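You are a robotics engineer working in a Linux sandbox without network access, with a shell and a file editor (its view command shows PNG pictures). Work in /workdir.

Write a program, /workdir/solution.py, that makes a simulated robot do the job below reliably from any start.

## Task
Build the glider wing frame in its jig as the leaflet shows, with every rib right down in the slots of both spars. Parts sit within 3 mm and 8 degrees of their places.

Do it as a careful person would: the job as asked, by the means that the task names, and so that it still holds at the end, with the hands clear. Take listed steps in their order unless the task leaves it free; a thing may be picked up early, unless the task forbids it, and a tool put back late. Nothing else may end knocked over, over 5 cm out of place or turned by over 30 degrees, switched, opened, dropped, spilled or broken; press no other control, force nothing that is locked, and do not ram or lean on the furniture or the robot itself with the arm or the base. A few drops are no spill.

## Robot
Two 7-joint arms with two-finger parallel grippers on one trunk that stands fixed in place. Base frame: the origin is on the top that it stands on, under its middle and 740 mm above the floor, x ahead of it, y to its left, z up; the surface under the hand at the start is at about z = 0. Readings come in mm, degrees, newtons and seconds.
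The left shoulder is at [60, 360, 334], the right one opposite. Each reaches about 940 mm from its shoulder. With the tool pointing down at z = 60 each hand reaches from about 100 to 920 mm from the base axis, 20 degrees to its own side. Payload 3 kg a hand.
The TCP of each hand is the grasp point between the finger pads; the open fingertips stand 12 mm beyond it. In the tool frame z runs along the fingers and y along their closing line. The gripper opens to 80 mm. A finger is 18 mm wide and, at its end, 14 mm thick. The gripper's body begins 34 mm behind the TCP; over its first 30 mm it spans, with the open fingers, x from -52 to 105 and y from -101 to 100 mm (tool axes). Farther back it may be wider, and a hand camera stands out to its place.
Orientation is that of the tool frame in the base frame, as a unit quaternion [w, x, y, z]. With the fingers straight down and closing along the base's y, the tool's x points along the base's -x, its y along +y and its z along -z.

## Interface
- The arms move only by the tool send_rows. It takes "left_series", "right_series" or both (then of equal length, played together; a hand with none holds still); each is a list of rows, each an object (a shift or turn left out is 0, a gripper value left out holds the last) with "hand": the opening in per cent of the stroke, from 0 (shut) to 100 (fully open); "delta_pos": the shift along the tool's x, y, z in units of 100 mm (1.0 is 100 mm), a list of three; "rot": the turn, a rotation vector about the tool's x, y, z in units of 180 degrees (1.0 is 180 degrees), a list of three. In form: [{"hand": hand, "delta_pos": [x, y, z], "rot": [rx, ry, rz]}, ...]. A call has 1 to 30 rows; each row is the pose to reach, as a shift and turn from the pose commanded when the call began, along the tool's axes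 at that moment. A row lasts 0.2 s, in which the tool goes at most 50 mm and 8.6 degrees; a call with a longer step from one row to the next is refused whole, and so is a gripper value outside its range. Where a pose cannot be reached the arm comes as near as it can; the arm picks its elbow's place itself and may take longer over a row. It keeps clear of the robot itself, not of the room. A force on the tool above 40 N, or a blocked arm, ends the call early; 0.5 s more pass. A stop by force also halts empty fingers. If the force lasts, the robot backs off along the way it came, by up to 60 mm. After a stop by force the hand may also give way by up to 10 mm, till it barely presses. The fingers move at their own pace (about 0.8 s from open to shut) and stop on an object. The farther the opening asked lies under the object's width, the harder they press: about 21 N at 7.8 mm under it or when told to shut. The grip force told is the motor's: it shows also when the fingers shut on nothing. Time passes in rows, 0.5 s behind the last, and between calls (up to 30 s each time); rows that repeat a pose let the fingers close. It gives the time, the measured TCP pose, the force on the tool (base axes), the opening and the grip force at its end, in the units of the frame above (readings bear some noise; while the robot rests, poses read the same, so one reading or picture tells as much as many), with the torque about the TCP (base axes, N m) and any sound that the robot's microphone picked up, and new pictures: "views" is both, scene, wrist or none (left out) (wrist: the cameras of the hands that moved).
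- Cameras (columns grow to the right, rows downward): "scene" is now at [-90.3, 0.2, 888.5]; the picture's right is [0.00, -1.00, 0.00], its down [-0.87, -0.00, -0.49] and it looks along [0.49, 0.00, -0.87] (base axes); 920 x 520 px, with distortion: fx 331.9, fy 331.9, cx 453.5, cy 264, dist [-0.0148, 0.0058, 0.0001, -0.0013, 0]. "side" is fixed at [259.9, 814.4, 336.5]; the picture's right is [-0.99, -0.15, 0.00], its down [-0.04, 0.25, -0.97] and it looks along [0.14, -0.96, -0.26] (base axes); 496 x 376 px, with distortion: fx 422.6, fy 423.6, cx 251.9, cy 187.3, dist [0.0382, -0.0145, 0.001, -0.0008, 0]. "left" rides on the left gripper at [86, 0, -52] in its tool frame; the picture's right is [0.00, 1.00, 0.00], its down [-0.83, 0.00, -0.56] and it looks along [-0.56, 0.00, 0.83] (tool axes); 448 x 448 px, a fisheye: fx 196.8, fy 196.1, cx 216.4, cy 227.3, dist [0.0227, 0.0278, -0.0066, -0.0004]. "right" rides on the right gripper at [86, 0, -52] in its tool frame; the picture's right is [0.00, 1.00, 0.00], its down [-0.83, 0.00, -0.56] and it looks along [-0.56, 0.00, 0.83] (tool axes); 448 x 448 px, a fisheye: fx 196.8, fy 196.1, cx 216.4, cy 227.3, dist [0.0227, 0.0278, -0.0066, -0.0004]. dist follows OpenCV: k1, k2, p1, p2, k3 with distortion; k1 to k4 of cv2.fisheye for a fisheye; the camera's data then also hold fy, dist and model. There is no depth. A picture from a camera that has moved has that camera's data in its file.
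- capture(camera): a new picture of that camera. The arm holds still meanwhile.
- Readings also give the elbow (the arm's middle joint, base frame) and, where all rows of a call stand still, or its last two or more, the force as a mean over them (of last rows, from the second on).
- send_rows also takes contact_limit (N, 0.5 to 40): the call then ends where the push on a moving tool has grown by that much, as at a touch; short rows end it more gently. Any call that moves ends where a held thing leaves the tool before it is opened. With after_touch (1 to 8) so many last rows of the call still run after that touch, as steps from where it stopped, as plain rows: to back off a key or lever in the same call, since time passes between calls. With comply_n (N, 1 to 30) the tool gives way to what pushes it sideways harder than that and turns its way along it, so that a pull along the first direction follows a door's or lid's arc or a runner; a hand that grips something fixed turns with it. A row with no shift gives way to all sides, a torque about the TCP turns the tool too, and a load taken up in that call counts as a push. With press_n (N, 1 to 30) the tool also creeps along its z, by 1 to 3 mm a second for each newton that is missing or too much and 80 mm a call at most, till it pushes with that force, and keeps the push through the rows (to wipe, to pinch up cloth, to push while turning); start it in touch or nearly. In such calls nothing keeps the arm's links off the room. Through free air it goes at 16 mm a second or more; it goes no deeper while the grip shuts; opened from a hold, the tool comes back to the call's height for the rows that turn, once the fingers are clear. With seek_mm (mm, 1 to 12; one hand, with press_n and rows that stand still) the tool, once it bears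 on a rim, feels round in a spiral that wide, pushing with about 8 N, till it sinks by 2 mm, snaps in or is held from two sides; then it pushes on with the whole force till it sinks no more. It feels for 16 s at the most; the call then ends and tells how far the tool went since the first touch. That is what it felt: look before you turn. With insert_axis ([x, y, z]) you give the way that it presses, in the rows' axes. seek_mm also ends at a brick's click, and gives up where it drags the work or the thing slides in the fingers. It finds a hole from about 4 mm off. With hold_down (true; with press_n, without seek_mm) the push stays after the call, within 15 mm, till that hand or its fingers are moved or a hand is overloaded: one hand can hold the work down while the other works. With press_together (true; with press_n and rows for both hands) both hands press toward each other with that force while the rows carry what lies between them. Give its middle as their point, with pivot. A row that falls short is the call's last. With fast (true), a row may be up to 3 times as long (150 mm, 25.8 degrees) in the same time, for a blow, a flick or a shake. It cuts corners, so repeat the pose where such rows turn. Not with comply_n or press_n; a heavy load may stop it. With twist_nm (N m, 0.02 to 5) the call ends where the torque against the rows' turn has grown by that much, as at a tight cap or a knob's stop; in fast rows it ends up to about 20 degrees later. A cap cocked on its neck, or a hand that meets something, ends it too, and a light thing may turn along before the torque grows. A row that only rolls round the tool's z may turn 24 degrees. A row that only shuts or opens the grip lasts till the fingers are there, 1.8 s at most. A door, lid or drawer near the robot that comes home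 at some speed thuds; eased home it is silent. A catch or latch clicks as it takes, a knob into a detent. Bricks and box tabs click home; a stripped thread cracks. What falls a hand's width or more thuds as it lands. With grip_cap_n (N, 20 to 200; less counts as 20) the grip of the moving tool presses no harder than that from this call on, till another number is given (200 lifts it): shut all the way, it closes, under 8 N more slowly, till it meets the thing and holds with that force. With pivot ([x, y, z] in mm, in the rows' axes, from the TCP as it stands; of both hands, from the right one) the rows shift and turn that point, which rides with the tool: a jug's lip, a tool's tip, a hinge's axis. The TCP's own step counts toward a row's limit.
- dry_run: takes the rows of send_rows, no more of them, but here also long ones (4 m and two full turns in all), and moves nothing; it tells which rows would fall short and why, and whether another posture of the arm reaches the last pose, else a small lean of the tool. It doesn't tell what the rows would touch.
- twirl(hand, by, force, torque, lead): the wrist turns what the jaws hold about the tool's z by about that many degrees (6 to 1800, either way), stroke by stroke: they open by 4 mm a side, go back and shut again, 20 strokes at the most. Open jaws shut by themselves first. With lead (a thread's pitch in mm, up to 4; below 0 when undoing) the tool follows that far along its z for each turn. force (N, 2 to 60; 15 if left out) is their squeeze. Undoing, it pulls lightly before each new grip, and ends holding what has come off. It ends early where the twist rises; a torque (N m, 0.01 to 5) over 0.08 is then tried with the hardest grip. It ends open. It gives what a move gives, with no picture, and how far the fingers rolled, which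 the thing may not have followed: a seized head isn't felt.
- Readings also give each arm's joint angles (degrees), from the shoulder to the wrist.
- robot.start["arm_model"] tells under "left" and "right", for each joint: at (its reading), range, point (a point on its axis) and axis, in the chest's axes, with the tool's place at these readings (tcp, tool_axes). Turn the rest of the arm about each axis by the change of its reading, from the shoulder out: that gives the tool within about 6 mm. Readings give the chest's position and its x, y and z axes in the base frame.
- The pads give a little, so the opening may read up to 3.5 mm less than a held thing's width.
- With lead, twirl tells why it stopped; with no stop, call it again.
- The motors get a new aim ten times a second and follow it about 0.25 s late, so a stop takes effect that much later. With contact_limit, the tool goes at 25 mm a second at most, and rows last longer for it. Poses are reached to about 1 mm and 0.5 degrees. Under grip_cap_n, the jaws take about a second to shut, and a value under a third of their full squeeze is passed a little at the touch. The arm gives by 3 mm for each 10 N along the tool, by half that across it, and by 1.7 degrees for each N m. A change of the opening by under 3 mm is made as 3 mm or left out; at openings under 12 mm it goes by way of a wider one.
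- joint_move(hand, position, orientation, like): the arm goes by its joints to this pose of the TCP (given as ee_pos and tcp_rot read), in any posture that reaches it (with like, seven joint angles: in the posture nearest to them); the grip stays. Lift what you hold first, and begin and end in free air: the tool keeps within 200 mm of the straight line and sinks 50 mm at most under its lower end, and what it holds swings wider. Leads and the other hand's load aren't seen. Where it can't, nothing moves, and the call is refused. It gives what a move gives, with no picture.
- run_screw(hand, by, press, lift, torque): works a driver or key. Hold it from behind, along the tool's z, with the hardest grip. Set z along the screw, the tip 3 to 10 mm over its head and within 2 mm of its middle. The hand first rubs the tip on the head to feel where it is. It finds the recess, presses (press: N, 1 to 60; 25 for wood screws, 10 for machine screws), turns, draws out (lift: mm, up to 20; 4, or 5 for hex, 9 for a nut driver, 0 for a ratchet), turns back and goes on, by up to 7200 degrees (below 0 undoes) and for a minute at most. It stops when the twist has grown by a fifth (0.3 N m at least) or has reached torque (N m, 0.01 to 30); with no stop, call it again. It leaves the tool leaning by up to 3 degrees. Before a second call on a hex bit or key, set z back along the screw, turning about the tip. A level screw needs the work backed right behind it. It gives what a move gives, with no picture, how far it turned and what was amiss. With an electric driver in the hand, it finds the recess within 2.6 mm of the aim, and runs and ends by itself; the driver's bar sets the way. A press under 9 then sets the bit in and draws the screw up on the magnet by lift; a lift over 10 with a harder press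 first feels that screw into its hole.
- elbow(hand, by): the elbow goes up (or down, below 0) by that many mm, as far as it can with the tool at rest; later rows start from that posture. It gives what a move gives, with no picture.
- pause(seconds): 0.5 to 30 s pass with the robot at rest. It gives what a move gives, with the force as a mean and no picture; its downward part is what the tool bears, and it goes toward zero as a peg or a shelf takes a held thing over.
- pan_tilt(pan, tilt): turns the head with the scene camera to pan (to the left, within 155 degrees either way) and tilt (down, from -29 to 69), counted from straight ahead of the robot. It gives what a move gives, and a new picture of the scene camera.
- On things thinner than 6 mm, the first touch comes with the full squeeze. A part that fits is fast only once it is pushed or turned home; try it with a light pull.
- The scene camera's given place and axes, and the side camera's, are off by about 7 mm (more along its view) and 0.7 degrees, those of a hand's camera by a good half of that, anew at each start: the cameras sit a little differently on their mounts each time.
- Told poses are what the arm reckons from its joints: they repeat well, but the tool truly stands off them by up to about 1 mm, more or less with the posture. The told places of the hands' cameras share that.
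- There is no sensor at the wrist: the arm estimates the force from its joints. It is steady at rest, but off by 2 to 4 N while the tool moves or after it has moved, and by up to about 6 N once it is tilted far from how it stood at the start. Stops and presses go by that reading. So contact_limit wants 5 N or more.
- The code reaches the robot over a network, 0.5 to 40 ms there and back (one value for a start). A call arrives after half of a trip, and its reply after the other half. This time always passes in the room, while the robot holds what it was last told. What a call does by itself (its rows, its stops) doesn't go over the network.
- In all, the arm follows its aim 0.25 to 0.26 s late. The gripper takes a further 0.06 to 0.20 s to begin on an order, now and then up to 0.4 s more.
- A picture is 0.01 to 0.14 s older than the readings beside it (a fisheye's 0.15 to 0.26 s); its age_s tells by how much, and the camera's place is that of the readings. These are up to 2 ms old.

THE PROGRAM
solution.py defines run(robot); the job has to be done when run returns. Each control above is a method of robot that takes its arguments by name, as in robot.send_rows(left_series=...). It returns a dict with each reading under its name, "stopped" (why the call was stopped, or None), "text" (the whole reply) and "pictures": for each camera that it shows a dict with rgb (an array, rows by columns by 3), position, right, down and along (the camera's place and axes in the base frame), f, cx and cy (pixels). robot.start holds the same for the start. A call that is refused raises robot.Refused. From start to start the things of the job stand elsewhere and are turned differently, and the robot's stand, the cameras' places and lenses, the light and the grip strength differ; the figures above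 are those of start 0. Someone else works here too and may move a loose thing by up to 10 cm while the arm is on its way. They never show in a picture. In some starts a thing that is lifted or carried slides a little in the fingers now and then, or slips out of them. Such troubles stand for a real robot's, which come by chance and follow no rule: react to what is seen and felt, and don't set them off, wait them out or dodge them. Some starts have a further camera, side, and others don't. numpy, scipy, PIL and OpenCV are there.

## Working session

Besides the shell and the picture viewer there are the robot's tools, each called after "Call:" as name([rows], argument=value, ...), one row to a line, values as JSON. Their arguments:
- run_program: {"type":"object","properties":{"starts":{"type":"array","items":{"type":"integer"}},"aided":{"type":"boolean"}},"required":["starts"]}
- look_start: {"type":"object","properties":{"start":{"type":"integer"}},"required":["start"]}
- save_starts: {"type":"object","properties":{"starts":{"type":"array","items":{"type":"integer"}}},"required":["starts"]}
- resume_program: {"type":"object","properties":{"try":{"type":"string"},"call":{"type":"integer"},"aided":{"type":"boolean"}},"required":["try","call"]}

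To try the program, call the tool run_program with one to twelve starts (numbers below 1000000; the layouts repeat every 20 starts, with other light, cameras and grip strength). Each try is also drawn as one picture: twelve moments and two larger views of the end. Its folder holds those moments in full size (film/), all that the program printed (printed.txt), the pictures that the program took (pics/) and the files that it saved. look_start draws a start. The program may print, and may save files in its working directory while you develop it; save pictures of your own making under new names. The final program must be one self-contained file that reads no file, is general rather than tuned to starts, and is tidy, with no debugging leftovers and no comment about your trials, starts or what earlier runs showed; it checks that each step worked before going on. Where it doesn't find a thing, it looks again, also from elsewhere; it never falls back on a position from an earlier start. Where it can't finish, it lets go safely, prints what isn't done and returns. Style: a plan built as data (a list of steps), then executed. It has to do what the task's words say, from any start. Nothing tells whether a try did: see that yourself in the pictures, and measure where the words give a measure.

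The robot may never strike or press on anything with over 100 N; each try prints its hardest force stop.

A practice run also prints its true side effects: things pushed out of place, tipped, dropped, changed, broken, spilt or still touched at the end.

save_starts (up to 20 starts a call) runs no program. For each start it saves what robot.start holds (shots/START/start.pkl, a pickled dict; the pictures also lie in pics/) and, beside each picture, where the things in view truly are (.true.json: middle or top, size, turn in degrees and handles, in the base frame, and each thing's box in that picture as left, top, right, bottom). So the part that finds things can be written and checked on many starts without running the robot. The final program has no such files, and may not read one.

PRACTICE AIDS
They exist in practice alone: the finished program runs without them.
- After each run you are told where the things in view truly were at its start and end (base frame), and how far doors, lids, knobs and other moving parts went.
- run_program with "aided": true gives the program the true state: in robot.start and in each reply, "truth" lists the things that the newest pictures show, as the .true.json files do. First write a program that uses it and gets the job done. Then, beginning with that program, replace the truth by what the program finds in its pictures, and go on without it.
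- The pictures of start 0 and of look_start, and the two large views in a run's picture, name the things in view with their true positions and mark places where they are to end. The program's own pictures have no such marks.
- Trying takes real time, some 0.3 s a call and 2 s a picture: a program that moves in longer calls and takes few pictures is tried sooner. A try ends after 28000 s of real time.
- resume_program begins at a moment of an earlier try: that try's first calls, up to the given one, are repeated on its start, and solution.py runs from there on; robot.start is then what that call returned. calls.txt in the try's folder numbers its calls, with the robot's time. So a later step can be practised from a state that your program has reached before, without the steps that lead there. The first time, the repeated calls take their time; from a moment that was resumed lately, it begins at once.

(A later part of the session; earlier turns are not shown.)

```bash
cd /workdir; cat $(ls -d runs/* | tail -4 | head -1)/printed.txt | cut -c1-220
```

```text
   !! moved rear spar rear spar [485.0, -55.0, 17.0] -90.0 -> [484.0, -55.0, 17.0] -90.0 9
    rear spar gripped rel [ 1. -0. -7.] -90.0 9 gap 4.5
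    lifted rel [ 1. -0. -7.] -90.0 9 gap 4.5
    above rel [ 0.  0. -7.] -90.0 1 gap 4.5
   push 9.5/1 6.6/1 4.2/2 0.6/2 0.0/7 -0.1/15
rear spar [317.0, -56.0, 16.0] -90.0 0
   !! moved main spar main spar [521.0, -55.0, 20.0] -90.0 -> [518.0, -55.0, 20.0] -90.0 23
    main spar gripped rel [  4.   0. -10.] -90.0 23 gap 4.5
    lifted rel [ 4.  0. -9.] -90.0 23 gap 4.5
    above rel [ -0.  -0. -10.] -90.0 0 gap 4.5
   push 10.0/2 7.3/1 4.1/1 0.7/0 0.2/6 0.2/14
main spar [255.0, -55.0, 19.0] -90.0 0
    rib 300 gripped rel [ 40.   0. -14.] -90.0 0 gap 5.9
    lifted rel [ 40.   0. -14.] -90.0 0 gap 5.9
    above rel [ 40.  -0. -12.] -90.0 3 gap 5.9
   push 17.8/1 17.0/5 14.5/7 12.8/8 10.2/9 9.3/14 9.1/23 (8.7) (8.5) (8.4) 2.8/11
   push 8.6/1 5.6/2 3.0/2
   push 4.1/-0 1.1/1 0.8/7 0.7/10 0.0/26
   push 2.2/1 0.4/4 0.4/10 0.2/18 0.2/25
rib 300 [294.0, -85.0, 25.0] -90.0 1 [9.0, 40.0]
    rib -345 gripped rel [ 40.   0. -14.] -90.0 0 gap 5.9
    lifted rel [ 40.   0. -14.] -90.0 0 gap 5.9
   !! moved rib -345 wing rib [294.0, -85.0, 25.0] -90.0 -> [376.0, -40.0, 73.0] -90.0 0
   !! moved rib -345 wing rib [376.0, -40.0, 73.0] -90.0 -> [294.0, -85.0, 25.0] -90.0 1
   !! moved rib -345 wing rib [294.0, -85.0, 25.0] -90.0 -> [295.0, -26.0, 77.0] -90.0 4
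   !! moved rib -345 wing rib [295.0, -26.0, 77.0] -90.0 -> [294.0, -85.0, 25.0] -90.0 1
   !! moved rib -345 wing rib [294.0, -85.0, 25.0] -90.0 -> [294.0, -25.0, 51.0] -90.0 3
    above rel [ 132. -375.   11.] -90.0 0 gap 5.9
   !! moved rib -345 wing rib [294.0, -25.0, 51.0] -90.0 -> [294.0, -85.0, 25.0] -90.0 1
   !! moved rib -345 wing rib [294.0, -85.0, 25.0] -90.0 -> [294.0, -25.0, 45.0] -90.0 3
   !! moved rib -345 wing rib [294.0, -25.0, 45.0] -90.0 -> [294.0, -85.0, 25.0] -90.0 1
   !! moved rib -345 wing rib [294.0, -85.0, 25.0] -90.0 -> [295.0, -25.0, 44.0] -90.0 3
   !! moved rib -345 wing rib [295.0, -25.0, 44.0] -90.0 -> [294.0, -85.0, 25.0] -90.0 1
   !! moved rib -345 wing rib [294.0, -85.0, 25.0] -90.0 -> [295.0, -25.0, 41.0] -90.0 4
   !! moved rib -345 wing rib [295.0, -25.0, 41.0] -90.0 -> [294.0, -85.0, 25.0] -90.0 1
   !! moved rib -345 wing rib [294.0, -85.0, 25.0] -90.0 -> [295.0, -25.0, 38.0] -90.0 3
   !! moved rib -345 wing rib [295.0, -25.0, 38.0] -90.0 -> [294.0, -85.0, 25.0] -90.0 1
   !! moved rib -345 wing rib [294.0, -85.0, 25.0] -90.0 -> [294.0, -25.0, 36.0] -90.0 3
   !! moved rib -345 wing rib [294.0, -25.0, 36.0] -90.0 -> [295.0, -85.0, 25.0] -90.0 1
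   !! moved rib -345 wing rib [295.0, -85.0, 25.0] -90.0 -> [294.0, -26.0, 31.0] -90.0 3
   push 18.4/1 17.3/7 14.5/8 11.5/8 9.6/10 3.9/2
   !! moved rib -345 wing rib [294.0, -26.0, 31.0] -90.0 -> [295.0, -85.0, 25.0] -90.0 1
   !! moved rib -345 wing rib [295.0, -85.0, 25.0] -90.0 -> [294.0, -26.0, 32.0] -90.0 3
   !! moved rib -345 wing rib [294.0, -26.0, 32.0] -90.0 -> [295.0, -85.0, 25.0] -90.0 1
   !! moved rib -345 wing rib [295.0, -85.0, 25.0] -90.0 -> [295.0, -26.0, 30.0] -90.0 1
   !! moved rib -345 wing rib [295.0, -26.0, 30.0] -90.0 -> [295.0, -85.0, 25.0] -90.0 1
   !! moved rib -345 wing rib [295.0, -85.0, 25.0] -90.0 -> [295.0, -26.0, 30.0] -90.0 1
   !! moved rib -345 wing rib [295.0, -26.0, 30.0] -90.0 -> [295.0, -85.0, 25.0] -90.0 1
   !! moved rib -345 wing rib [295.0, -85.0, 25.0] -90.0 -> [295.0, -26.0, 30.0] -90.0 1
   !! moved rib -345 wing rib [295.0, -26.0, 30.0] -90.0 -> [295.0, -85.0, 25.0] -90.0 1
   !! moved rib -345 wing rib [295.0, -85.0, 25.0] -90.0 -> [295.0, -26.0, 30.0] -90.0 1
   !! moved rib -345 wing rib [295.0, -26.0, 30.0] -90.0 -> [295.0, -85.0, 25.0] -90.0 1
   !! moved rib -345 wing rib [295.0, -85.0, 25.0] -90.0 -> [295.0, -26.0, 30.0] -90.0 1
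   !! moved rib -345 wing rib [295.0, -26.0, 30.0] -90.0 -> [295.0, -85.0, 25.0] -90.0 1
   !! moved rib -345 wing rib [295.0, -85.0, 25.0] -90.0 -> [295.0, -26.0, 30.0] -90.0 1
   !! moved rib -345 wing rib [295.0, -26.0, 30.0] -90.0 -> [295.0, -85.0, 25.0] -90.0 1
   !! moved rib -345 wing rib [295.0, -85.0, 25.0] -90.0 -> [295.0, -26.0, 30.0] -90.0 1
   !! moved rib -345 wing rib [295.0, -26.0, 30.0] -90.0 -> [295.0, -85.0, 25.0] -90.0 1
   !! moved rib -345 wing rib [295.0, -85.0, 25.0] -90.0 -> [295.0, -26.0, 29.0] -90.0 2
   !! moved rib -345 wing rib [295.0, -26.0, 29.0] -90.0 -> [295.0, -85.0, 25.0] -90.0 1
   !! moved rib -345 wing rib [295.0, -85.0, 25.0] -90.0 -> [295.0, -26.0, 25.0] -90.0 1
   push 9.6/2 6.2/3 5.7/6 1.1/3
   !! moved rib -345 wing rib [295.0, -26.0, 25.0] -90.0 -> [295.0, -85.0, 25.0] -90.0 1
   !! moved rib -345 wing rib [295.0, -85.0, 25.0] -90.0 -> [295.0, -26.0, 25.0] -90.0 1
   !! moved rib -345 wing rib [295.0, -26.0, 25.0] -90.0 -> [295.0, -85.0, 25.0] -90.0 1
   !! moved rib -345 wing rib [295.0, -85.0, 25.0] -90.0 -> [295.0, -26.0, 25.0] -90.0 1
   !! moved rib -345 wing rib [295.0, -26.0, 25.0] -90.0 -> [295.0, -85.0, 25.0] -90.0 1
   !! moved rib -345 wing rib [295.0, -85.0, 25.0] -90.0 -> [295.0, -26.0, 25.0] -90.0 1
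   !! moved rib -345 wing rib [295.0, -26.0, 25.0] -90.0 -> [295.0, -85.0, 25.0] -90.0 1
   !! moved rib -345 wing rib [295.0, -85.0, 25.0] -90.0 -> [295.0, -26.0, 25.0] -90.0 1
   !! moved rib -345 wing rib [295.0, -26.0, 25.0] -90.0 -> [295.0, -85.0, 25.0] -90.0 1
   !! moved rib -345 wing rib [295.0, -85.0, 25.0] -90.0 -> [295.0, -26.0, 25.0] -90.0 1
   !! moved rib -345 wing rib [295.0, -26.0, 25.0] -90.0 -> [295.0, -85.0, 25.0] -90.0 1
   !! moved rib -345 wing rib [295.0, -85.0, 25.0] -90.0 -> [295.0, -25.0, 24.0] -90.0 0
   !! moved rib -345 wing rib [295.0, -25.0, 24.0] -90.0 -> [295.0, -85.0, 25.0] -90.0 1
   !! moved rib -345 wing rib [295.0, -85.0, 25.0] -90.0 -> [295.0, -25.0, 24.0] -90.0 0
   !! moved rib -345 wing rib [295.0, -25.0, 24.0] -90.0 -> [295.0, -85.0, 25.0] -90.0 1
   !! moved rib -345 wing rib [295.0, -85.0, 25.0] -90.0 -> [295.0, -25.0, 24.0] -90.0 0
   push 4.1/1 1.1/2 0.7/10 0.6/15 0.6/24
   !! moved rib -345 wing rib [295.0, -25.0, 24.0] -90.0 -> [295.0, -85.0, 25.0] -90.0 1
   !! moved rib -345 wing rib [295.0, -85.0, 25.0] -90.0 -> [295.0, -26.0, 25.0] -90.0 1
   !! moved rib -345 wing rib [295.0, -26.0, 25.0] -90.0 -> [295.0, -85.0, 25.0] -90.0 1
   !! moved rib -345 wing rib [295.0, -85.0, 25.0] -90.0 -> [295.0, -26.0, 25.0] -90.0 1
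   !! moved rib -345 wing rib [295.0, -26.0, 25.0] -90.0 -> [295.0, -85.0, 25.0] -90.0 1
   !! moved rib -345 wing rib [295.0, -85.0, 25.0] -90.0 -> [295.0, -26.0, 25.0] -90.0 1
   !! moved rib -345 wing rib [295.0, -26.0, 25.0] -90.0 -> [295.0, -85.0, 25.0] -90.0 1
   !! moved rib -345 wing rib [295.0, -85.0, 25.0] -90.0 -> [295.0, -26.0, 25.0] -90.0 1
   !! moved rib -345 wing rib [295.0, -26.0, 25.0] -90.0 -> [295.0, -85.0, 25.0] -90.0 1
   !! moved rib -345 wing rib [295.0, -85.0, 25.0] -90.0 -> [295.0, -26.0, 25.0] -90.0 0
   !! moved rib -345 wing rib [295.0, -26.0, 25.0] -90.0 -> [295.0, -85.0, 25.0] -90.0 1
   !! moved rib -345 wing rib [295.0, -85.0, 25.0] -90.0 -> [296.0, -26.0, 24.0] -90.0 0
   !! moved rib -345 wing rib [296.0, -26.0, 24.0] -90.0 -> [295.0, -85.0, 25.0] -90.0 1
   !! moved rib -345 wing rib [295.0, -85.0, 25.0] -90.0 -> [296.0, -26.0, 24.0] -90.0 0
   push 2.8/1 1.0/4 0.8/12 0.8/22
   !! moved rib -345 wing rib [296.0, -26.0, 24.0] -90.0 -> [295.0, -86.0, 25.0] -90.0 1
   !! moved rib -345 wing rib [295.0, -86.0, 25.0] -90.0 -> [295.0, -26.0, 25.0] -90.0 0
rib -345 [385.0, -400.0, 74.0] -90.0 0 [58.0, 90.0]
   !! moved rib -345 wing rib [295.0, -26.0, 25.0] -90.0 -> [295.0, -86.0, 25.0] -90.0 1
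   !! moved rib -345 wing rib [295.0, -86.0, 25.0] -90.0 -> [295.0, -26.0, 25.0] -90.0 0
   !! moved rib -345 wing rib [295.0, -26.0, 25.0] -90.0 -> [295.0, -86.0, 25.0] -90.0 1
   !! moved rib -345 wing rib [295.0, -86.0, 25.0] -90.0 -> [295.0, -26.0, 25.0] -90.0 0
   !! moved rib -345 wing rib [295.0, -26.0, 25.0] -90.0 -> [295.0, -86.0, 25.0] -90.0 1
   !! moved rib -345 wing rib [295.0, -86.0, 25.0] -90.0 -> [295.0, -26.0, 25.0] -90.0 0
   !! moved rib 255 wing rib [295.0, -26.0, 25.0] -90.0 -> [295.0, -86.0, 25.0] -90.0 1
   !! moved rib 255 wing rib [295.0, -86.0, 25.0] -90.0 -> [295.0, -26.0, 25.0] -90.0 0
   !! moved rib 255 wing rib [295.0, -26.0, 25.0] -90.0 -> [295.0, -86.0, 25.0] -90.0 1
   !! moved rib 255 wing rib [295.0, -86.0, 25.0] -90.0 -> [295.0, -26.0, 25.0] -90.0 0
   !! moved rib 255 wing rib [295.0, -26.0, 25.0] -90.0 -> [295.0, -86.0, 25.0] -90.0 1
   !! moved rib 255 wing rib [295.0, -86.0, 25.0] -90.0 -> [295.0, -26.0, 25.0] -90.0 0
   !! moved rib 255 wing rib [295.0, -26.0, 25.0] -90.0 -> [295.0, -86.0, 25.0] -90.0 1
   !! moved rib 255 wing rib [295.0, -86.0, 25.0] -90.0 -> [295.0, -26.0, 25.0] -90.0 0
    rib 255 gripped rel [ 36.  -0. -15.] -90.0 0 gap 5.9
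   !! moved rib 255 wing rib [295.0, -26.0, 25.0] -90.0 -> [295.0, -86.0, 25.0] -90.0 1
   !! moved rib 255 wing rib [295.0, -86.0, 25.0] -90.0 -> [295.0, -26.0, 25.0] -90.0 0
    lifted rel [ 36.   0. -15.] -90.0 0 gap 5.9
   !! moved rib 255 wing rib [295.0, -26.0, 25.0] -90.0 -> [295.0, -86.0, 25.0] -90.0 1
   !! moved rib 255 wing rib [371.0, -310.0, 23.0] -90.0 -> [372.0, -100.0, 72.0] -90.0 0
   !! moved rib 255 wing rib [372.0, -100.0, 72.0] -90.0 -> [371.0, -310.0, 23.0] -90.0 0
   !! moved rib 255 wing rib [295.0, -86.0, 25.0] -90.0 -> [295.0, -26.0, 25.0] -90.0 0
   !! moved rib 255 wing rib [295.0, -26.0, 25.0] -90.0 -> [295.0, -86.0, 25.0] -90.0 1
   !! moved rib 255 wing rib [371.0, -310.0, 23.0] -90.0 -> [291.0, -145.0, 76.0] -90.0 3
   !! moved rib 255 wing rib [291.0, -145.0, 76.0] -90.0 -> [371.0, -310.0, 23.0] -90.0 0
   !! moved rib 255 wing rib [295.0, -86.0, 25.0] -90.0 -> [295.0, -26.0, 25.0] -90.0 0
   !! moved rib 255 wing rib [295.0, -26.0, 25.0] -90.0 -> [295.0, -86.0, 25.0] -90.0 1
   !! moved rib 255 wing rib [371.0, -310.0, 23.0] -90.0 -> [291.0, -145.0, 50.0] -90.0 3
   !! moved rib 255 wing rib [291.0, -145.0, 50.0] -90.0 -> [371.0, -310.0, 23.0] -90.0 0
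   !! moved rib 255 wing rib [295.0, -86.0, 25.0] -90.0 -> [295.0, -26.0, 25.0] -90.0 0
    above rel [127. 345.  10.] -90.0 0 gap 5.9
   !! moved rib 255 wing rib [295.0, -26.0, 25.0] -90.0 -> [295.0, -86.0, 25.0] -90.0 1
   !! moved rib 255 wing rib [371.0, -310.0, 23.0] -90.0 -> [291.0, -145.0, 44.0] -90.0 3
   !! moved rib 255 wing rib [291.0, -145.0, 44.0] -90.0 -> [371.0, -310.0, 23.0] -90.0 0
   !! moved rib 255 wing rib [295.0, -86.0, 25.0] -90.0 -> [295.0, -26.0, 25.0] -91.0 0
   !! moved rib 255 wing rib [295.0, -26.0, 25.0] -91.0 -> [295.0, -86.0, 25.0] -90.0 1
   !! moved rib 255 wing rib [371.0, -310.0, 23.0] -90.0 -> [291.0, -146.0, 44.0] -90.0 3
   !! moved rib 255 wing rib [291.0, -146.0, 44.0] -90.0 -> [371.0, -310.0, 23.0] -90.0 0
   !! moved rib 255 wing rib [295.0, -86.0, 25.0] -90.0 -> [295.0, -26.0, 25.0] -91.0 0
   !! moved rib 255 wing rib [295.0, -26.0, 25.0] -91.0 -> [295.0, -86.0, 25.0] -90.0 1
   !! moved rib 255 wing rib [371.0, -310.0, 23.0] -90.0 -> [291.0, -146.0, 43.0] -90.0 3
   !! moved rib 255 wing rib [291.0, -146.0, 43.0] -90.0 -> [371.0, -310.0, 23.0] -90.0 0
   !! moved rib 255 wing rib [295.0, -86.0, 25.0] -90.0 -> [295.0, -26.0, 25.0] -91.0 0
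   !! moved rib 255 wing rib [295.0, -26.0, 25.0] -91.0 -> [295.0, -86.0, 25.0] -90.0 1
   !! moved rib 255 wing rib [371.0, -310.0, 23.0] -90.0 -> [291.0, -146.0, 40.0] -90.0 3
   !! moved rib 255 wing rib [291.0, -146.0, 40.0] -90.0 -> [371.0, -310.0, 23.0] -90.0 0
   !! moved rib 255 wing rib [295.0, -86.0, 25.0] -90.0 -> [295.0, -26.0, 25.0] -91.0 0
   !! moved rib 255 wing rib [295.0, -26.0, 25.0] -91.0 -> [295.0, -86.0, 25.0] -90.0 1
   !! moved rib 255 wing rib [371.0, -310.0, 23.0] -90.0 -> [291.0, -146.0, 37.0] -90.0 3
   !! moved rib 255 wing rib [291.0, -146.0, 37.0] -90.0 -> [371.0, -310.0, 23.0] -90.0 0
   !! moved rib 255 wing rib [295.0, -86.0, 25.0] -90.0 -> [295.0, -26.0, 25.0] -90.0 0
   !! moved rib 255 wing rib [295.0, -26.0, 25.0] -90.0 -> [295.0, -86.0, 25.0] -90.0 1
   !! moved rib 255 wing rib [371.0, -310.0, 23.0] -90.0 -> [291.0, -146.0, 35.0] -90.0 4
   !! moved rib 255 wing rib [291.0, -146.0, 35.0] -90.0 -> [371.0, -310.0, 23.0] -90.0 0
   !! moved rib 255 wing rib [295.0, -86.0, 25.0] -90.0 -> [295.0, -26.0, 25.0] -90.0 0
   !! moved rib 255 wing rib [295.0, -26.0, 25.0] -90.0 -> [295.0, -86.0, 25.0] -90.0 1
   !! moved rib 255 wing rib [371.0, -310.0, 23.0] -90.0 -> [291.0, -146.0, 35.0] -90.0 3
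   !! moved rib 255 wing rib [291.0, -146.0, 35.0] -90.0 -> [371.0, -310.0, 23.0] -90.0 0
   !! moved rib 255 wing rib [295.0, -86.0, 25.0] -90.0 -> [295.0, -26.0, 25.0] -90.0 0
   !! moved rib 255 wing rib [295.0, -26.0, 25.0] -90.0 -> [295.0, -85.0, 25.0] -90.0 1
   !! moved rib 255 wing rib [371.0, -310.0, 23.0] -90.0 -> [291.0, -145.0, 29.0] -90.0 3
   !! moved rib 255 wing rib [291.0, -145.0, 29.0] -90.0 -> [371.0, -310.0, 23.0] -90.0 0
   !! moved rib 255 wing rib [295.0, -85.0, 25.0] -90.0 -> [295.0, -25.0, 25.0] -91.0 0
   push 17.8/2 17.8/9 17.1/11 14.1/12 11.2/11 9.8/14 9.3/21 (3.3)
   !! moved rib 255 wing rib [295.0, -25.0, 25.0] -91.0 -> [295.0, -85.0, 25.0] -90.0 1
   !! moved rib 255 wing rib [371.0, -310.0, 23.0] -90.0 -> [291.0, -145.0, 29.0] -90.0 3
   !! moved rib 255 wing rib [291.0, -145.0, 29.0] -90.0 -> [371.0, -310.0, 23.0] -90.0 0
   !! moved rib 255 wing rib [295.0, -85.0, 25.0] -90.0 -> [295.0, -25.0, 25.0] -91.0 0
   !! moved rib 255 wing rib [295.0, -25.0, 25.0] -91.0 -> [295.0, -85.0, 25.0] -90.0 1
   !! moved rib 255 wing rib [371.0, -310.0, 23.0] -90.0 -> [291.0, -145.0, 29.0] -90.0 3
   !! moved rib 255 wing rib [291.0, -145.0, 29.0] -90.0 -> [371.0, -310.0, 23.0] -90.0 0
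   !! moved rib 255 wing rib [295.0, -85.0, 25.0] -90.0 -> [295.0, -25.0, 25.0] -91.0 0
   !! moved rib 255 wing rib [295.0, -25.0, 25.0] -91.0 -> [295.0, -85.0, 25.0] -90.0 1
   !! moved rib 255 wing rib [371.0, -310.0, 23.0] -90.0 -> [291.0, -145.0, 29.0] -90.0 3
   !! moved rib 255 wing rib [291.0, -145.0, 29.0] -90.0 -> [371.0, -310.0, 23.0] -90.0 0
   !! moved rib 255 wing rib [295.0, -85.0, 25.0] -90.0 -> [295.0, -25.0, 25.0] -91.0 0
   !! moved rib 255 wing rib [295.0, -25.0, 25.0] -91.0 -> [295.0, -85.0, 25.0] -90.0 1
   !! moved rib 255 wing rib [371.0, -310.0, 23.0] -90.0 -> [291.0, -145.0, 29.0] -90.0 3
   !! moved rib 255 wing rib [291.0, -145.0, 29.0] -90.0 -> [371.0, -310.0, 23.0] -90.0 0
   !! moved rib 255 wing rib [295.0, -85.0, 25.0] -90.0 -> [295.0, -25.0, 25.0] -91.0 0
   !! moved rib 255 wing rib [295.0, -25.0, 25.0] -91.0 -> [295.0, -85.0, 25.0] -90.0 1
   !! moved rib 255 wing rib [371.0, -310.0, 23.0] -90.0 -> [291.0, -145.0, 29.0] -90.0 3
   !! moved rib 255 wing rib [291.0, -145.0, 29.0] -90.0 -> [371.0, -310.0, 23.0] -90.0 0
   !! moved rib 255 wing rib [295.0, -85.0, 25.0] -90.0 -> [295.0, -25.0, 25.0] -91.0 0
   !! moved rib 255 wing rib [295.0, -25.0, 25.0] -91.0 -> [295.0, -85.0, 25.0] -90.0 1
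   !! moved rib 255 wing rib [371.0, -310.0, 23.0] -90.0 -> [291.0, -145.0, 29.0] -90.0 3
< truncated lines 185-842 >
...ng rib [295.0, -86.0, 26.0] -90.0 -> [295.0, -26.0, 26.0] -90.0 2
   !! moved rib -300 wing rib [295.0, -26.0, 26.0] -90.0 -> [295.0, -86.0, 26.0] -90.0 1
   !! moved rib -300 wing rib [291.0, 34.0, 25.0] -90.0 -> [291.0, -145.0, 24.0] -90.0 1
   !! moved rib -300 wing rib [291.0, -145.0, 24.0] -90.0 -> [291.0, 34.0, 25.0] -90.0 1
   !! moved rib -300 wing rib [295.0, -86.0, 26.0] -90.0 -> [295.0, -26.0, 26.0] -90.0 2
   !! moved rib -300 wing rib [295.0, -26.0, 26.0] -90.0 -> [295.0, -86.0, 26.0] -90.0 1
   !! moved rib -300 wing rib [291.0, 34.0, 25.0] -90.0 -> [291.0, -145.0, 24.0] -90.0 1
   !! moved rib -300 wing rib [291.0, -145.0, 24.0] -90.0 -> [291.0, 34.0, 25.0] -90.0 1
   !! moved rib -300 wing rib [295.0, -86.0, 26.0] -90.0 -> [295.0, -26.0, 26.0] -90.0 2
   !! moved rib -300 wing rib [295.0, -26.0, 26.0] -90.0 -> [295.0, -86.0, 26.0] -90.0 1
   !! moved rib -300 wing rib [291.0, 34.0, 25.0] -90.0 -> [291.0, -145.0, 24.0] -90.0 1
   !! moved rib -300 wing rib [291.0, -145.0, 24.0] -90.0 -> [291.0, 34.0, 25.0] -90.0 1
   !! moved rib -300 wing rib [295.0, -86.0, 26.0] -90.0 -> [295.0, -26.0, 26.0] -90.0 2
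   !! moved rib -300 wing rib [295.0, -26.0, 26.0] -90.0 -> [295.0, -86.0, 26.0] -90.0 1
   !! moved rib -300 wing rib [291.0, 34.0, 25.0] -90.0 -> [291.0, -145.0, 24.0] -90.0 1
   !! moved rib -300 wing rib [291.0, -145.0, 24.0] -90.0 -> [291.0, 35.0, 24.0] -90.0 1
   !! moved rib -300 wing rib [295.0, -86.0, 26.0] -90.0 -> [295.0, -25.0, 26.0] -90.0 2
   !! moved rib -300 wing rib [295.0, -25.0, 26.0] -90.0 -> [295.0, -86.0, 26.0] -90.0 1
   !! moved rib -300 wing rib [291.0, 35.0, 24.0] -90.0 -> [291.0, -145.0, 24.0] -90.0 1
   !! moved rib -300 wing rib [291.0, -145.0, 24.0] -90.0 -> [291.0, 35.0, 24.0] -90.0 1
   !! moved rib -300 wing rib [295.0, -86.0, 26.0] -90.0 -> [295.0, -25.0, 26.0] -90.0 2
   !! moved rib -300 wing rib [295.0, -25.0, 26.0] -90.0 -> [295.0, -86.0, 26.0] -90.0 1
   !! moved rib -300 wing rib [291.0, 35.0, 24.0] -90.0 -> [291.0, -145.0, 25.0] -90.0 1
   !! moved rib -300 wing rib [291.0, -145.0, 25.0] -90.0 -> [291.0, 35.0, 24.0] -90.0 1
   !! moved rib -300 wing rib [295.0, -86.0, 26.0] -90.0 -> [295.0, -25.0, 26.0] -90.0 2
   !! moved rib -300 wing rib [295.0, -25.0, 26.0] -90.0 -> [295.0, -86.0, 26.0] -90.0 1
   !! moved rib -300 wing rib [291.0, 35.0, 24.0] -90.0 -> [291.0, -145.0, 25.0] -90.0 1
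   !! moved rib -300 wing rib [291.0, -145.0, 25.0] -90.0 -> [291.0, 35.0, 24.0] -90.0 1
   !! moved rib -300 wing rib [295.0, -86.0, 26.0] -90.0 -> [295.0, -25.0, 26.0] -90.0 2
   push 4.5/2 2.7/6 2.4/11 0.7/17 0.6/25
   !! moved rib -300 wing rib [295.0, -25.0, 26.0] -90.0 -> [295.0, -86.0, 26.0] -90.0 1
   !! moved rib -300 wing rib [291.0, 35.0, 24.0] -90.0 -> [291.0, -145.0, 25.0] -90.0 1
   !! moved rib -300 wing rib [291.0, -145.0, 25.0] -90.0 -> [291.0, 35.0, 24.0] -90.0 1
   !! moved rib -300 wing rib [295.0, -86.0, 26.0] -90.0 -> [295.0, -25.0, 26.0] -90.0 2
   !! moved rib -300 wing rib [295.0, -25.0, 26.0] -90.0 -> [295.0, -86.0, 26.0] -90.0 1
   !! moved rib -300 wing rib [291.0, 35.0, 24.0] -90.0 -> [291.0, -145.0, 25.0] -90.0 1
   !! moved rib -300 wing rib [291.0, -145.0, 25.0] -90.0 -> [291.0, 35.0, 24.0] -90.0 1
   !! moved rib -300 wing rib [295.0, -86.0, 26.0] -90.0 -> [295.0, -25.0, 26.0] -90.0 2
   !! moved rib -300 wing rib [295.0, -25.0, 26.0] -90.0 -> [295.0, -86.0, 26.0] -90.0 1
   !! moved rib -300 wing rib [291.0, 35.0, 24.0] -90.0 -> [291.0, -145.0, 25.0] -90.0 1
   !! moved rib -300 wing rib [291.0, -145.0, 25.0] -90.0 -> [291.0, 35.0, 24.0] -90.0 1
   !! moved rib -300 wing rib [295.0, -86.0, 26.0] -90.0 -> [295.0, -25.0, 26.0] -90.0 2
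   !! moved rib -300 wing rib [295.0, -25.0, 26.0] -90.0 -> [295.0, -86.0, 26.0] -90.0 1
   !! moved rib -300 wing rib [291.0, 35.0, 24.0] -90.0 -> [291.0, -145.0, 25.0] -90.0 1
   !! moved rib -300 wing rib [291.0, -145.0, 25.0] -90.0 -> [291.0, 35.0, 24.0] -90.0 1
   !! moved rib -300 wing rib [295.0, -86.0, 26.0] -90.0 -> [295.0, -25.0, 26.0] -90.0 2
   !! moved rib -300 wing rib [295.0, -25.0, 26.0] -90.0 -> [295.0, -86.0, 26.0] -90.0 1
   !! moved rib -300 wing rib [291.0, 35.0, 24.0] -90.0 -> [291.0, -145.0, 25.0] -90.0 1
   !! moved rib -300 wing rib [291.0, -145.0, 25.0] -90.0 -> [291.0, 35.0, 24.0] -90.0 1
   !! moved rib -300 wing rib [295.0, -86.0, 26.0] -90.0 -> [295.0, -25.0, 26.0] -90.0 2
   !! moved rib -300 wing rib [295.0, -25.0, 26.0] -90.0 -> [295.0, -86.0, 26.0] -90.0 1
   !! moved rib -300 wing rib [291.0, 35.0, 24.0] -90.0 -> [291.0, -145.0, 25.0] -90.0 1
   !! moved rib -300 wing rib [291.0, -145.0, 25.0] -90.0 -> [291.0, 35.0, 24.0] -90.0 1
   !! moved rib -300 wing rib [295.0, -86.0, 26.0] -90.0 -> [295.0, -25.0, 26.0] -90.0 2
   !! moved rib -300 wing rib [295.0, -25.0, 26.0] -90.0 -> [295.0, -86.0, 26.0] -90.0 1
   !! moved rib -300 wing rib [291.0, 35.0, 24.0] -90.0 -> [291.0, -145.0, 25.0] -90.0 1
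   !! moved rib -300 wing rib [291.0, -145.0, 25.0] -90.0 -> [291.0, 35.0, 24.0] -90.0 1
   !! moved rib -300 wing rib [295.0, -86.0, 26.0] -90.0 -> [295.0, -25.0, 26.0] -90.0 2
   push 2.6/1 1.3/6 1.2/14 1.1/22
   !! moved rib -300 wing rib [295.0, -25.0, 26.0] -90.0 -> [295.0, -86.0, 26.0] -90.0 1
   !! moved rib -300 wing rib [291.0, 35.0, 24.0] -90.0 -> [291.0, -145.0, 25.0] -90.0 1
   !! moved rib -300 wing rib [291.0, -145.0, 25.0] -90.0 -> [291.0, 34.0, 24.0] -90.0 1
   !! moved rib -300 wing rib [295.0, -86.0, 26.0] -90.0 -> [295.0, -25.0, 26.0] -90.0 2
rib -300 [287.0, -206.0, 24.0] -90.0 2 [9.0, 39.0]
   !! moved rib -300 wing rib [295.0, -25.0, 26.0] -90.0 -> [295.0, -86.0, 26.0] -90.0 1
   !! moved rib -300 wing rib [291.0, 34.0, 24.0] -90.0 -> [291.0, -145.0, 25.0] -90.0 1
   !! moved rib -300 wing rib [291.0, -145.0, 25.0] -90.0 -> [291.0, 34.0, 24.0] -90.0 1
   !! moved rib -300 wing rib [295.0, -86.0, 26.0] -90.0 -> [295.0, -25.0, 26.0] -90.0 2
   !! moved rib -300 wing rib [295.0, -25.0, 26.0] -90.0 -> [295.0, -86.0, 26.0] -90.0 1
   !! moved rib -300 wing rib [291.0, 34.0, 24.0] -90.0 -> [291.0, -145.0, 25.0] -90.0 1
   !! moved rib -300 wing rib [291.0, -145.0, 25.0] -90.0 -> [291.0, 34.0, 24.0] -90.0 1
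   !! moved rib -300 wing rib [295.0, -86.0, 26.0] -90.0 -> [295.0, -25.0, 26.0] -90.0 2
   !! moved rib -300 wing rib [295.0, -25.0, 26.0] -90.0 -> [295.0, -86.0, 26.0] -90.0 1
   !! moved rib -300 wing rib [291.0, 34.0, 24.0] -90.0 -> [291.0, -145.0, 25.0] -90.0 1
   !! moved rib -300 wing rib [291.0, -145.0, 25.0] -90.0 -> [291.0, 34.0, 24.0] -90.0 1
   !! moved rib -300 wing rib [295.0, -86.0, 26.0] -90.0 -> [295.0, -25.0, 26.0] -90.0 2
   !! moved rib -300 wing rib [295.0, -25.0, 26.0] -90.0 -> [295.0, -86.0, 26.0] -90.0 1
   !! moved rib -300 wing rib [291.0, 34.0, 24.0] -90.0 -> [291.0, -145.0, 25.0] -90.0 1
   !! moved rib -300 wing rib [291.0, -145.0, 25.0] -90.0 -> [291.0, 34.0, 24.0] -90.0 1
   !! moved rib -300 wing rib [295.0, -86.0, 26.0] -90.0 -> [295.0, -25.0, 26.0] -90.0 2
   !! moved rib -300 wing rib [295.0, -25.0, 26.0] -90.0 -> [295.0, -86.0, 26.0] -90.0 1
   !! moved rib -300 wing rib [291.0, 34.0, 24.0] -90.0 -> [291.0, -145.0, 25.0] -90.0 1
   !! moved rib -300 wing rib [291.0, -145.0, 25.0] -90.0 -> [291.0, 34.0, 24.0] -90.0 1
   !! moved rib -300 wing rib [295.0, -86.0, 26.0] -90.0 -> [295.0, -25.0, 26.0] -90.0 2
   !! moved carbon tube wing rib [295.0, -25.0, 26.0] -90.0 -> [295.0, -86.0, 26.0] -90.0 1
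   !! moved carbon tube wing rib [291.0, 34.0, 24.0] -90.0 -> [291.0, -145.0, 25.0] -90.0 1
   !! moved carbon tube wing rib [291.0, -145.0, 25.0] -90.0 -> [291.0, 34.0, 24.0] -90.0 1
   !! moved carbon tube wing rib [295.0, -86.0, 26.0] -90.0 -> [295.0, -25.0, 26.0] -90.0 2
   !! moved carbon tube wing rib [295.0, -25.0, 26.0] -90.0 -> [295.0, -86.0, 26.0] -90.0 1
   !! moved carbon tube wing rib [291.0, 34.0, 24.0] -90.0 -> [291.0, -145.0, 25.0] -90.0 1
   !! moved carbon tube wing rib [291.0, -145.0, 25.0] -90.0 -> [291.0, 34.0, 24.0] -90.0 1
   !! moved carbon tube wing rib [295.0, -86.0, 26.0] -90.0 -> [295.0, -25.0, 26.0] -90.0 2
   !! moved carbon tube wing rib [295.0, -25.0, 26.0] -90.0 -> [295.0, -86.0, 26.0] -90.0 1
   !! moved carbon tube wing rib [291.0, 34.0, 24.0] -90.0 -> [291.0, -145.0, 25.0] -90.0 1
   !! moved carbon tube wing rib [291.0, -145.0, 25.0] -90.0 -> [291.0, 34.0, 24.0] -90.0 1
   !! moved carbon tube wing rib [295.0, -86.0, 26.0] -90.0 -> [295.0, -25.0, 26.0] -90.0 2
   !! moved carbon tube wing rib [295.0, -25.0, 26.0] -90.0 -> [295.0, -86.0, 26.0] -90.0 1
   !! moved carbon tube wing rib [291.0, 34.0, 24.0] -90.0 -> [291.0, -145.0, 25.0] -90.0 1
   !! moved carbon tube wing rib [291.0, -145.0, 25.0] -90.0 -> [291.0, 34.0, 24.0] -90.0 1
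   !! moved carbon tube wing rib [295.0, -86.0, 26.0] -90.0 -> [295.0, -25.0, 26.0] -90.0 2
    carbon tube gripped rel [ -0.   0. -10.] -90.0 0 gap 7.0
   !! moved carbon tube wing rib [295.0, -25.0, 26.0] -90.0 -> [295.0, -86.0, 26.0] -90.0 1
   !! moved carbon tube wing rib [291.0, 34.0, 24.0] -90.0 -> [291.0, -145.0, 25.0] -90.0 1
   !! moved carbon tube wing rib [291.0, -145.0, 25.0] -90.0 -> [291.0, 34.0, 24.0] -90.0 1
   !! moved carbon tube wing rib [295.0, -86.0, 26.0] -90.0 -> [295.0, -25.0, 26.0] -90.0 2
   !! moved carbon tube wing rib [295.0, -25.0, 26.0] -90.0 -> [295.0, -86.0, 26.0] -90.0 1
   !! moved carbon tube wing rib [291.0, 34.0, 24.0] -90.0 -> [291.0, -145.0, 25.0] -90.0 1
   !! moved carbon tube wing rib [291.0, -145.0, 25.0] -90.0 -> [291.0, 34.0, 24.0] -90.0 1
   !! moved carbon tube wing rib [295.0, -86.0, 26.0] -90.0 -> [295.0, -25.0, 26.0] -90.0 2
    lifted rel [ -0.  -0. -10.] -90.0 0 gap 7.0
   !! moved carbon tube wing rib [295.0, -25.0, 26.0] -90.0 -> [295.0, -86.0, 26.0] -90.0 1
   !! moved carbon tube wing rib [291.0, 34.0, 24.0] -90.0 -> [291.0, -145.0, 25.0] -90.0 1
   !! moved carbon tube wing rib [291.0, -145.0, 25.0] -90.0 -> [291.0, 34.0, 24.0] -90.0 1
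   !! moved carbon tube wing rib [295.0, -86.0, 26.0] -90.0 -> [295.0, -25.0, 26.0] -90.0 2
   !! moved carbon tube wing rib [295.0, -25.0, 26.0] -90.0 -> [295.0, -86.0, 26.0] -90.0 1
   !! moved carbon tube wing rib [291.0, 34.0, 24.0] -90.0 -> [291.0, -145.0, 25.0] -90.0 1
   !! moved carbon tube wing rib [291.0, -145.0, 25.0] -90.0 -> [291.0, 34.0, 24.0] -90.0 1
   !! moved carbon tube wing rib [295.0, -86.0, 26.0] -90.0 -> [295.0, -25.0, 26.0] -90.0 2
    above rel [  0.  -1. -10.] -90.0 0 gap 7.0
   !! moved carbon tube wing rib [295.0, -25.0, 26.0] -90.0 -> [295.0, -86.0, 26.0] -90.0 1
   !! moved carbon tube wing rib [291.0, 34.0, 24.0] -90.0 -> [291.0, -145.0, 25.0] -90.0 1
   !! moved carbon tube wing rib [291.0, -145.0, 25.0] -90.0 -> [291.0, 34.0, 24.0] -90.0 1
   !! moved carbon tube wing rib [295.0, -86.0, 26.0] -90.0 -> [295.0, -25.0, 26.0] -90.0 2
   !! moved carbon tube wing rib [295.0, -25.0, 26.0] -90.0 -> [295.0, -86.0, 25.0] -90.0 1
   !! moved carbon tube wing rib [291.0, 34.0, 24.0] -90.0 -> [291.0, -145.0, 25.0] -90.0 1
   !! moved carbon tube wing rib [291.0, -145.0, 25.0] -90.0 -> [291.0, 34.0, 24.0] -90.0 1
   !! moved carbon tube wing rib [295.0, -86.0, 25.0] -90.0 -> [295.0, -25.0, 26.0] -90.0 2
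   !! moved carbon tube wing rib [295.0, -25.0, 26.0] -90.0 -> [295.0, -86.0, 25.0] -90.0 1
   !! moved carbon tube wing rib [291.0, 34.0, 24.0] -90.0 -> [291.0, -145.0, 25.0] -90.0 1
   !! moved carbon tube wing rib [291.0, -145.0, 25.0] -90.0 -> [291.0, 34.0, 24.0] -90.0 1
   !! moved carbon tube wing rib [295.0, -86.0, 25.0] -90.0 -> [295.0, -25.0, 26.0] -90.0 2
   !! moved carbon tube wing rib [295.0, -25.0, 26.0] -90.0 -> [295.0, -86.0, 25.0] -90.0 1
   !! moved carbon tube wing rib [291.0, 34.0, 24.0] -90.0 -> [291.0, -145.0, 25.0] -90.0 1
   !! moved carbon tube wing rib [291.0, -145.0, 25.0] -90.0 -> [291.0, 34.0, 24.0] -90.0 1
   !! moved carbon tube wing rib [295.0, -86.0, 25.0] -90.0 -> [295.0, -25.0, 26.0] -90.0 2
   !! moved carbon tube wing rib [295.0, -25.0, 26.0] -90.0 -> [295.0, -86.0, 25.0] -90.0 1
   !! moved carbon tube wing rib [291.0, 34.0, 24.0] -90.0 -> [291.0, -145.0, 24.0] -90.0 1
   !! moved carbon tube wing rib [291.0, -145.0, 24.0] -90.0 -> [291.0, 34.0, 24.0] -90.0 1
   !! moved carbon tube wing rib [295.0, -86.0, 25.0] -90.0 -> [295.0, -25.0, 25.0] -90.0 0
   !! moved carbon tube wing rib [295.0, -25.0, 25.0] -90.0 -> [295.0, -86.0, 25.0] -90.0 1
   !! moved carbon tube wing rib [291.0, 34.0, 24.0] -90.0 -> [291.0, -145.0, 24.0] -90.0 1
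   !! moved carbon tube wing rib [291.0, -145.0, 24.0] -90.0 -> [291.0, 34.0, 24.0] -90.0 1
   !! moved carbon tube wing rib [295.0, -86.0, 25.0] -90.0 -> [295.0, -25.0, 25.0] -90.0 0
   push 10.7/0 7.2/-0 4.1/-1 1.9/-0 0.3/5 0.2/12
   !! moved carbon tube wing rib [295.0, -25.0, 25.0] -90.0 -> [295.0, -86.0, 25.0] -90.0 1
   !! moved carbon tube wing rib [291.0, 34.0, 24.0] -90.0 -> [291.0, -145.0, 24.0] -90.0 1
   !! moved carbon tube wing rib [291.0, -145.0, 24.0] -90.0 -> [291.0, 34.0, 24.0] -90.0 1
   !! moved carbon tube wing rib [295.0, -86.0, 25.0] -90.0 -> [295.0, -25.0, 25.0] -90.0 0
   !! moved carbon tube wing rib [295.0, -25.0, 25.0] -90.0 -> [295.0, -86.0, 25.0] -90.0 1
   !! moved carbon tube wing rib [291.0, 34.0, 24.0] -90.0 -> [291.0, -145.0, 24.0] -90.0 1
   !! moved carbon tube wing rib [291.0, -145.0, 24.0] -90.0 -> [291.0, 34.0, 24.0] -90.0 1
   !! moved carbon tube wing rib [295.0, -86.0, 25.0] -90.0 -> [295.0, -25.0, 25.0] -90.0 0
   !! moved carbon tube wing rib [295.0, -25.0, 25.0] -90.0 -> [295.0, -86.0, 25.0] -90.0 1
   !! moved carbon tube wing rib [291.0, 34.0, 24.0] -90.0 -> [291.0, -145.0, 24.0] -90.0 1
   !! moved carbon tube wing rib [291.0, -145.0, 24.0] -90.0 -> [291.0, 34.0, 24.0] -90.0 1
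   !! moved carbon tube wing rib [295.0, -86.0, 25.0] -90.0 -> [295.0, -25.0, 25.0] -90.0 0
carbon tube [278.0, -56.0, 32.0] -90.0 0
   !! moved carbon tube wing rib [295.0, -25.0, 25.0] -90.0 -> [295.0, -86.0, 25.0] -90.0 1
   !! moved carbon tube wing rib [291.0, 34.0, 24.0] -90.0 -> [291.0, -145.0, 24.0] -90.0 1
   !! moved carbon tube wing rib [291.0, -145.0, 24.0] -90.0 -> [291.0, 34.0, 24.0] -90.0 1
   !! moved carbon tube wing rib [295.0, -86.0, 25.0] -90.0 -> [295.0, -25.0, 25.0] -90.0 0
   !! moved carbon tube wing rib [295.0, -25.0, 25.0] -90.0 -> [295.0, -86.0, 25.0] -90.0 1
   !! moved carbon tube wing rib [291.0, 34.0, 24.0] -90.0 -> [291.0, -145.0, 24.0] -90.0 1
   !! moved carbon tube wing rib [291.0, -145.0, 24.0] -90.0 -> [291.0, 34.0, 24.0] -90.0 1
   !! moved carbon tube wing rib [295.0, -86.0, 25.0] -90.0 -> [295.0, -25.0, 25.0] -90.0 0
   !! moved saddle wing rib [295.0, -25.0, 25.0] -90.0 -> [295.0, -86.0, 25.0] -90.0 1
   !! moved saddle wing rib [291.0, 34.0, 24.0] -90.0 -> [291.0, -145.0, 24.0] -90.0 1
   !! moved saddle wing rib [291.0, -145.0, 24.0] -90.0 -> [291.0, 34.0, 24.0] -90.0 1
   !! moved saddle wing rib [295.0, -86.0, 25.0] -90.0 -> [295.0, -25.0, 25.0] -90.0 0
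saddle near leaflet
```

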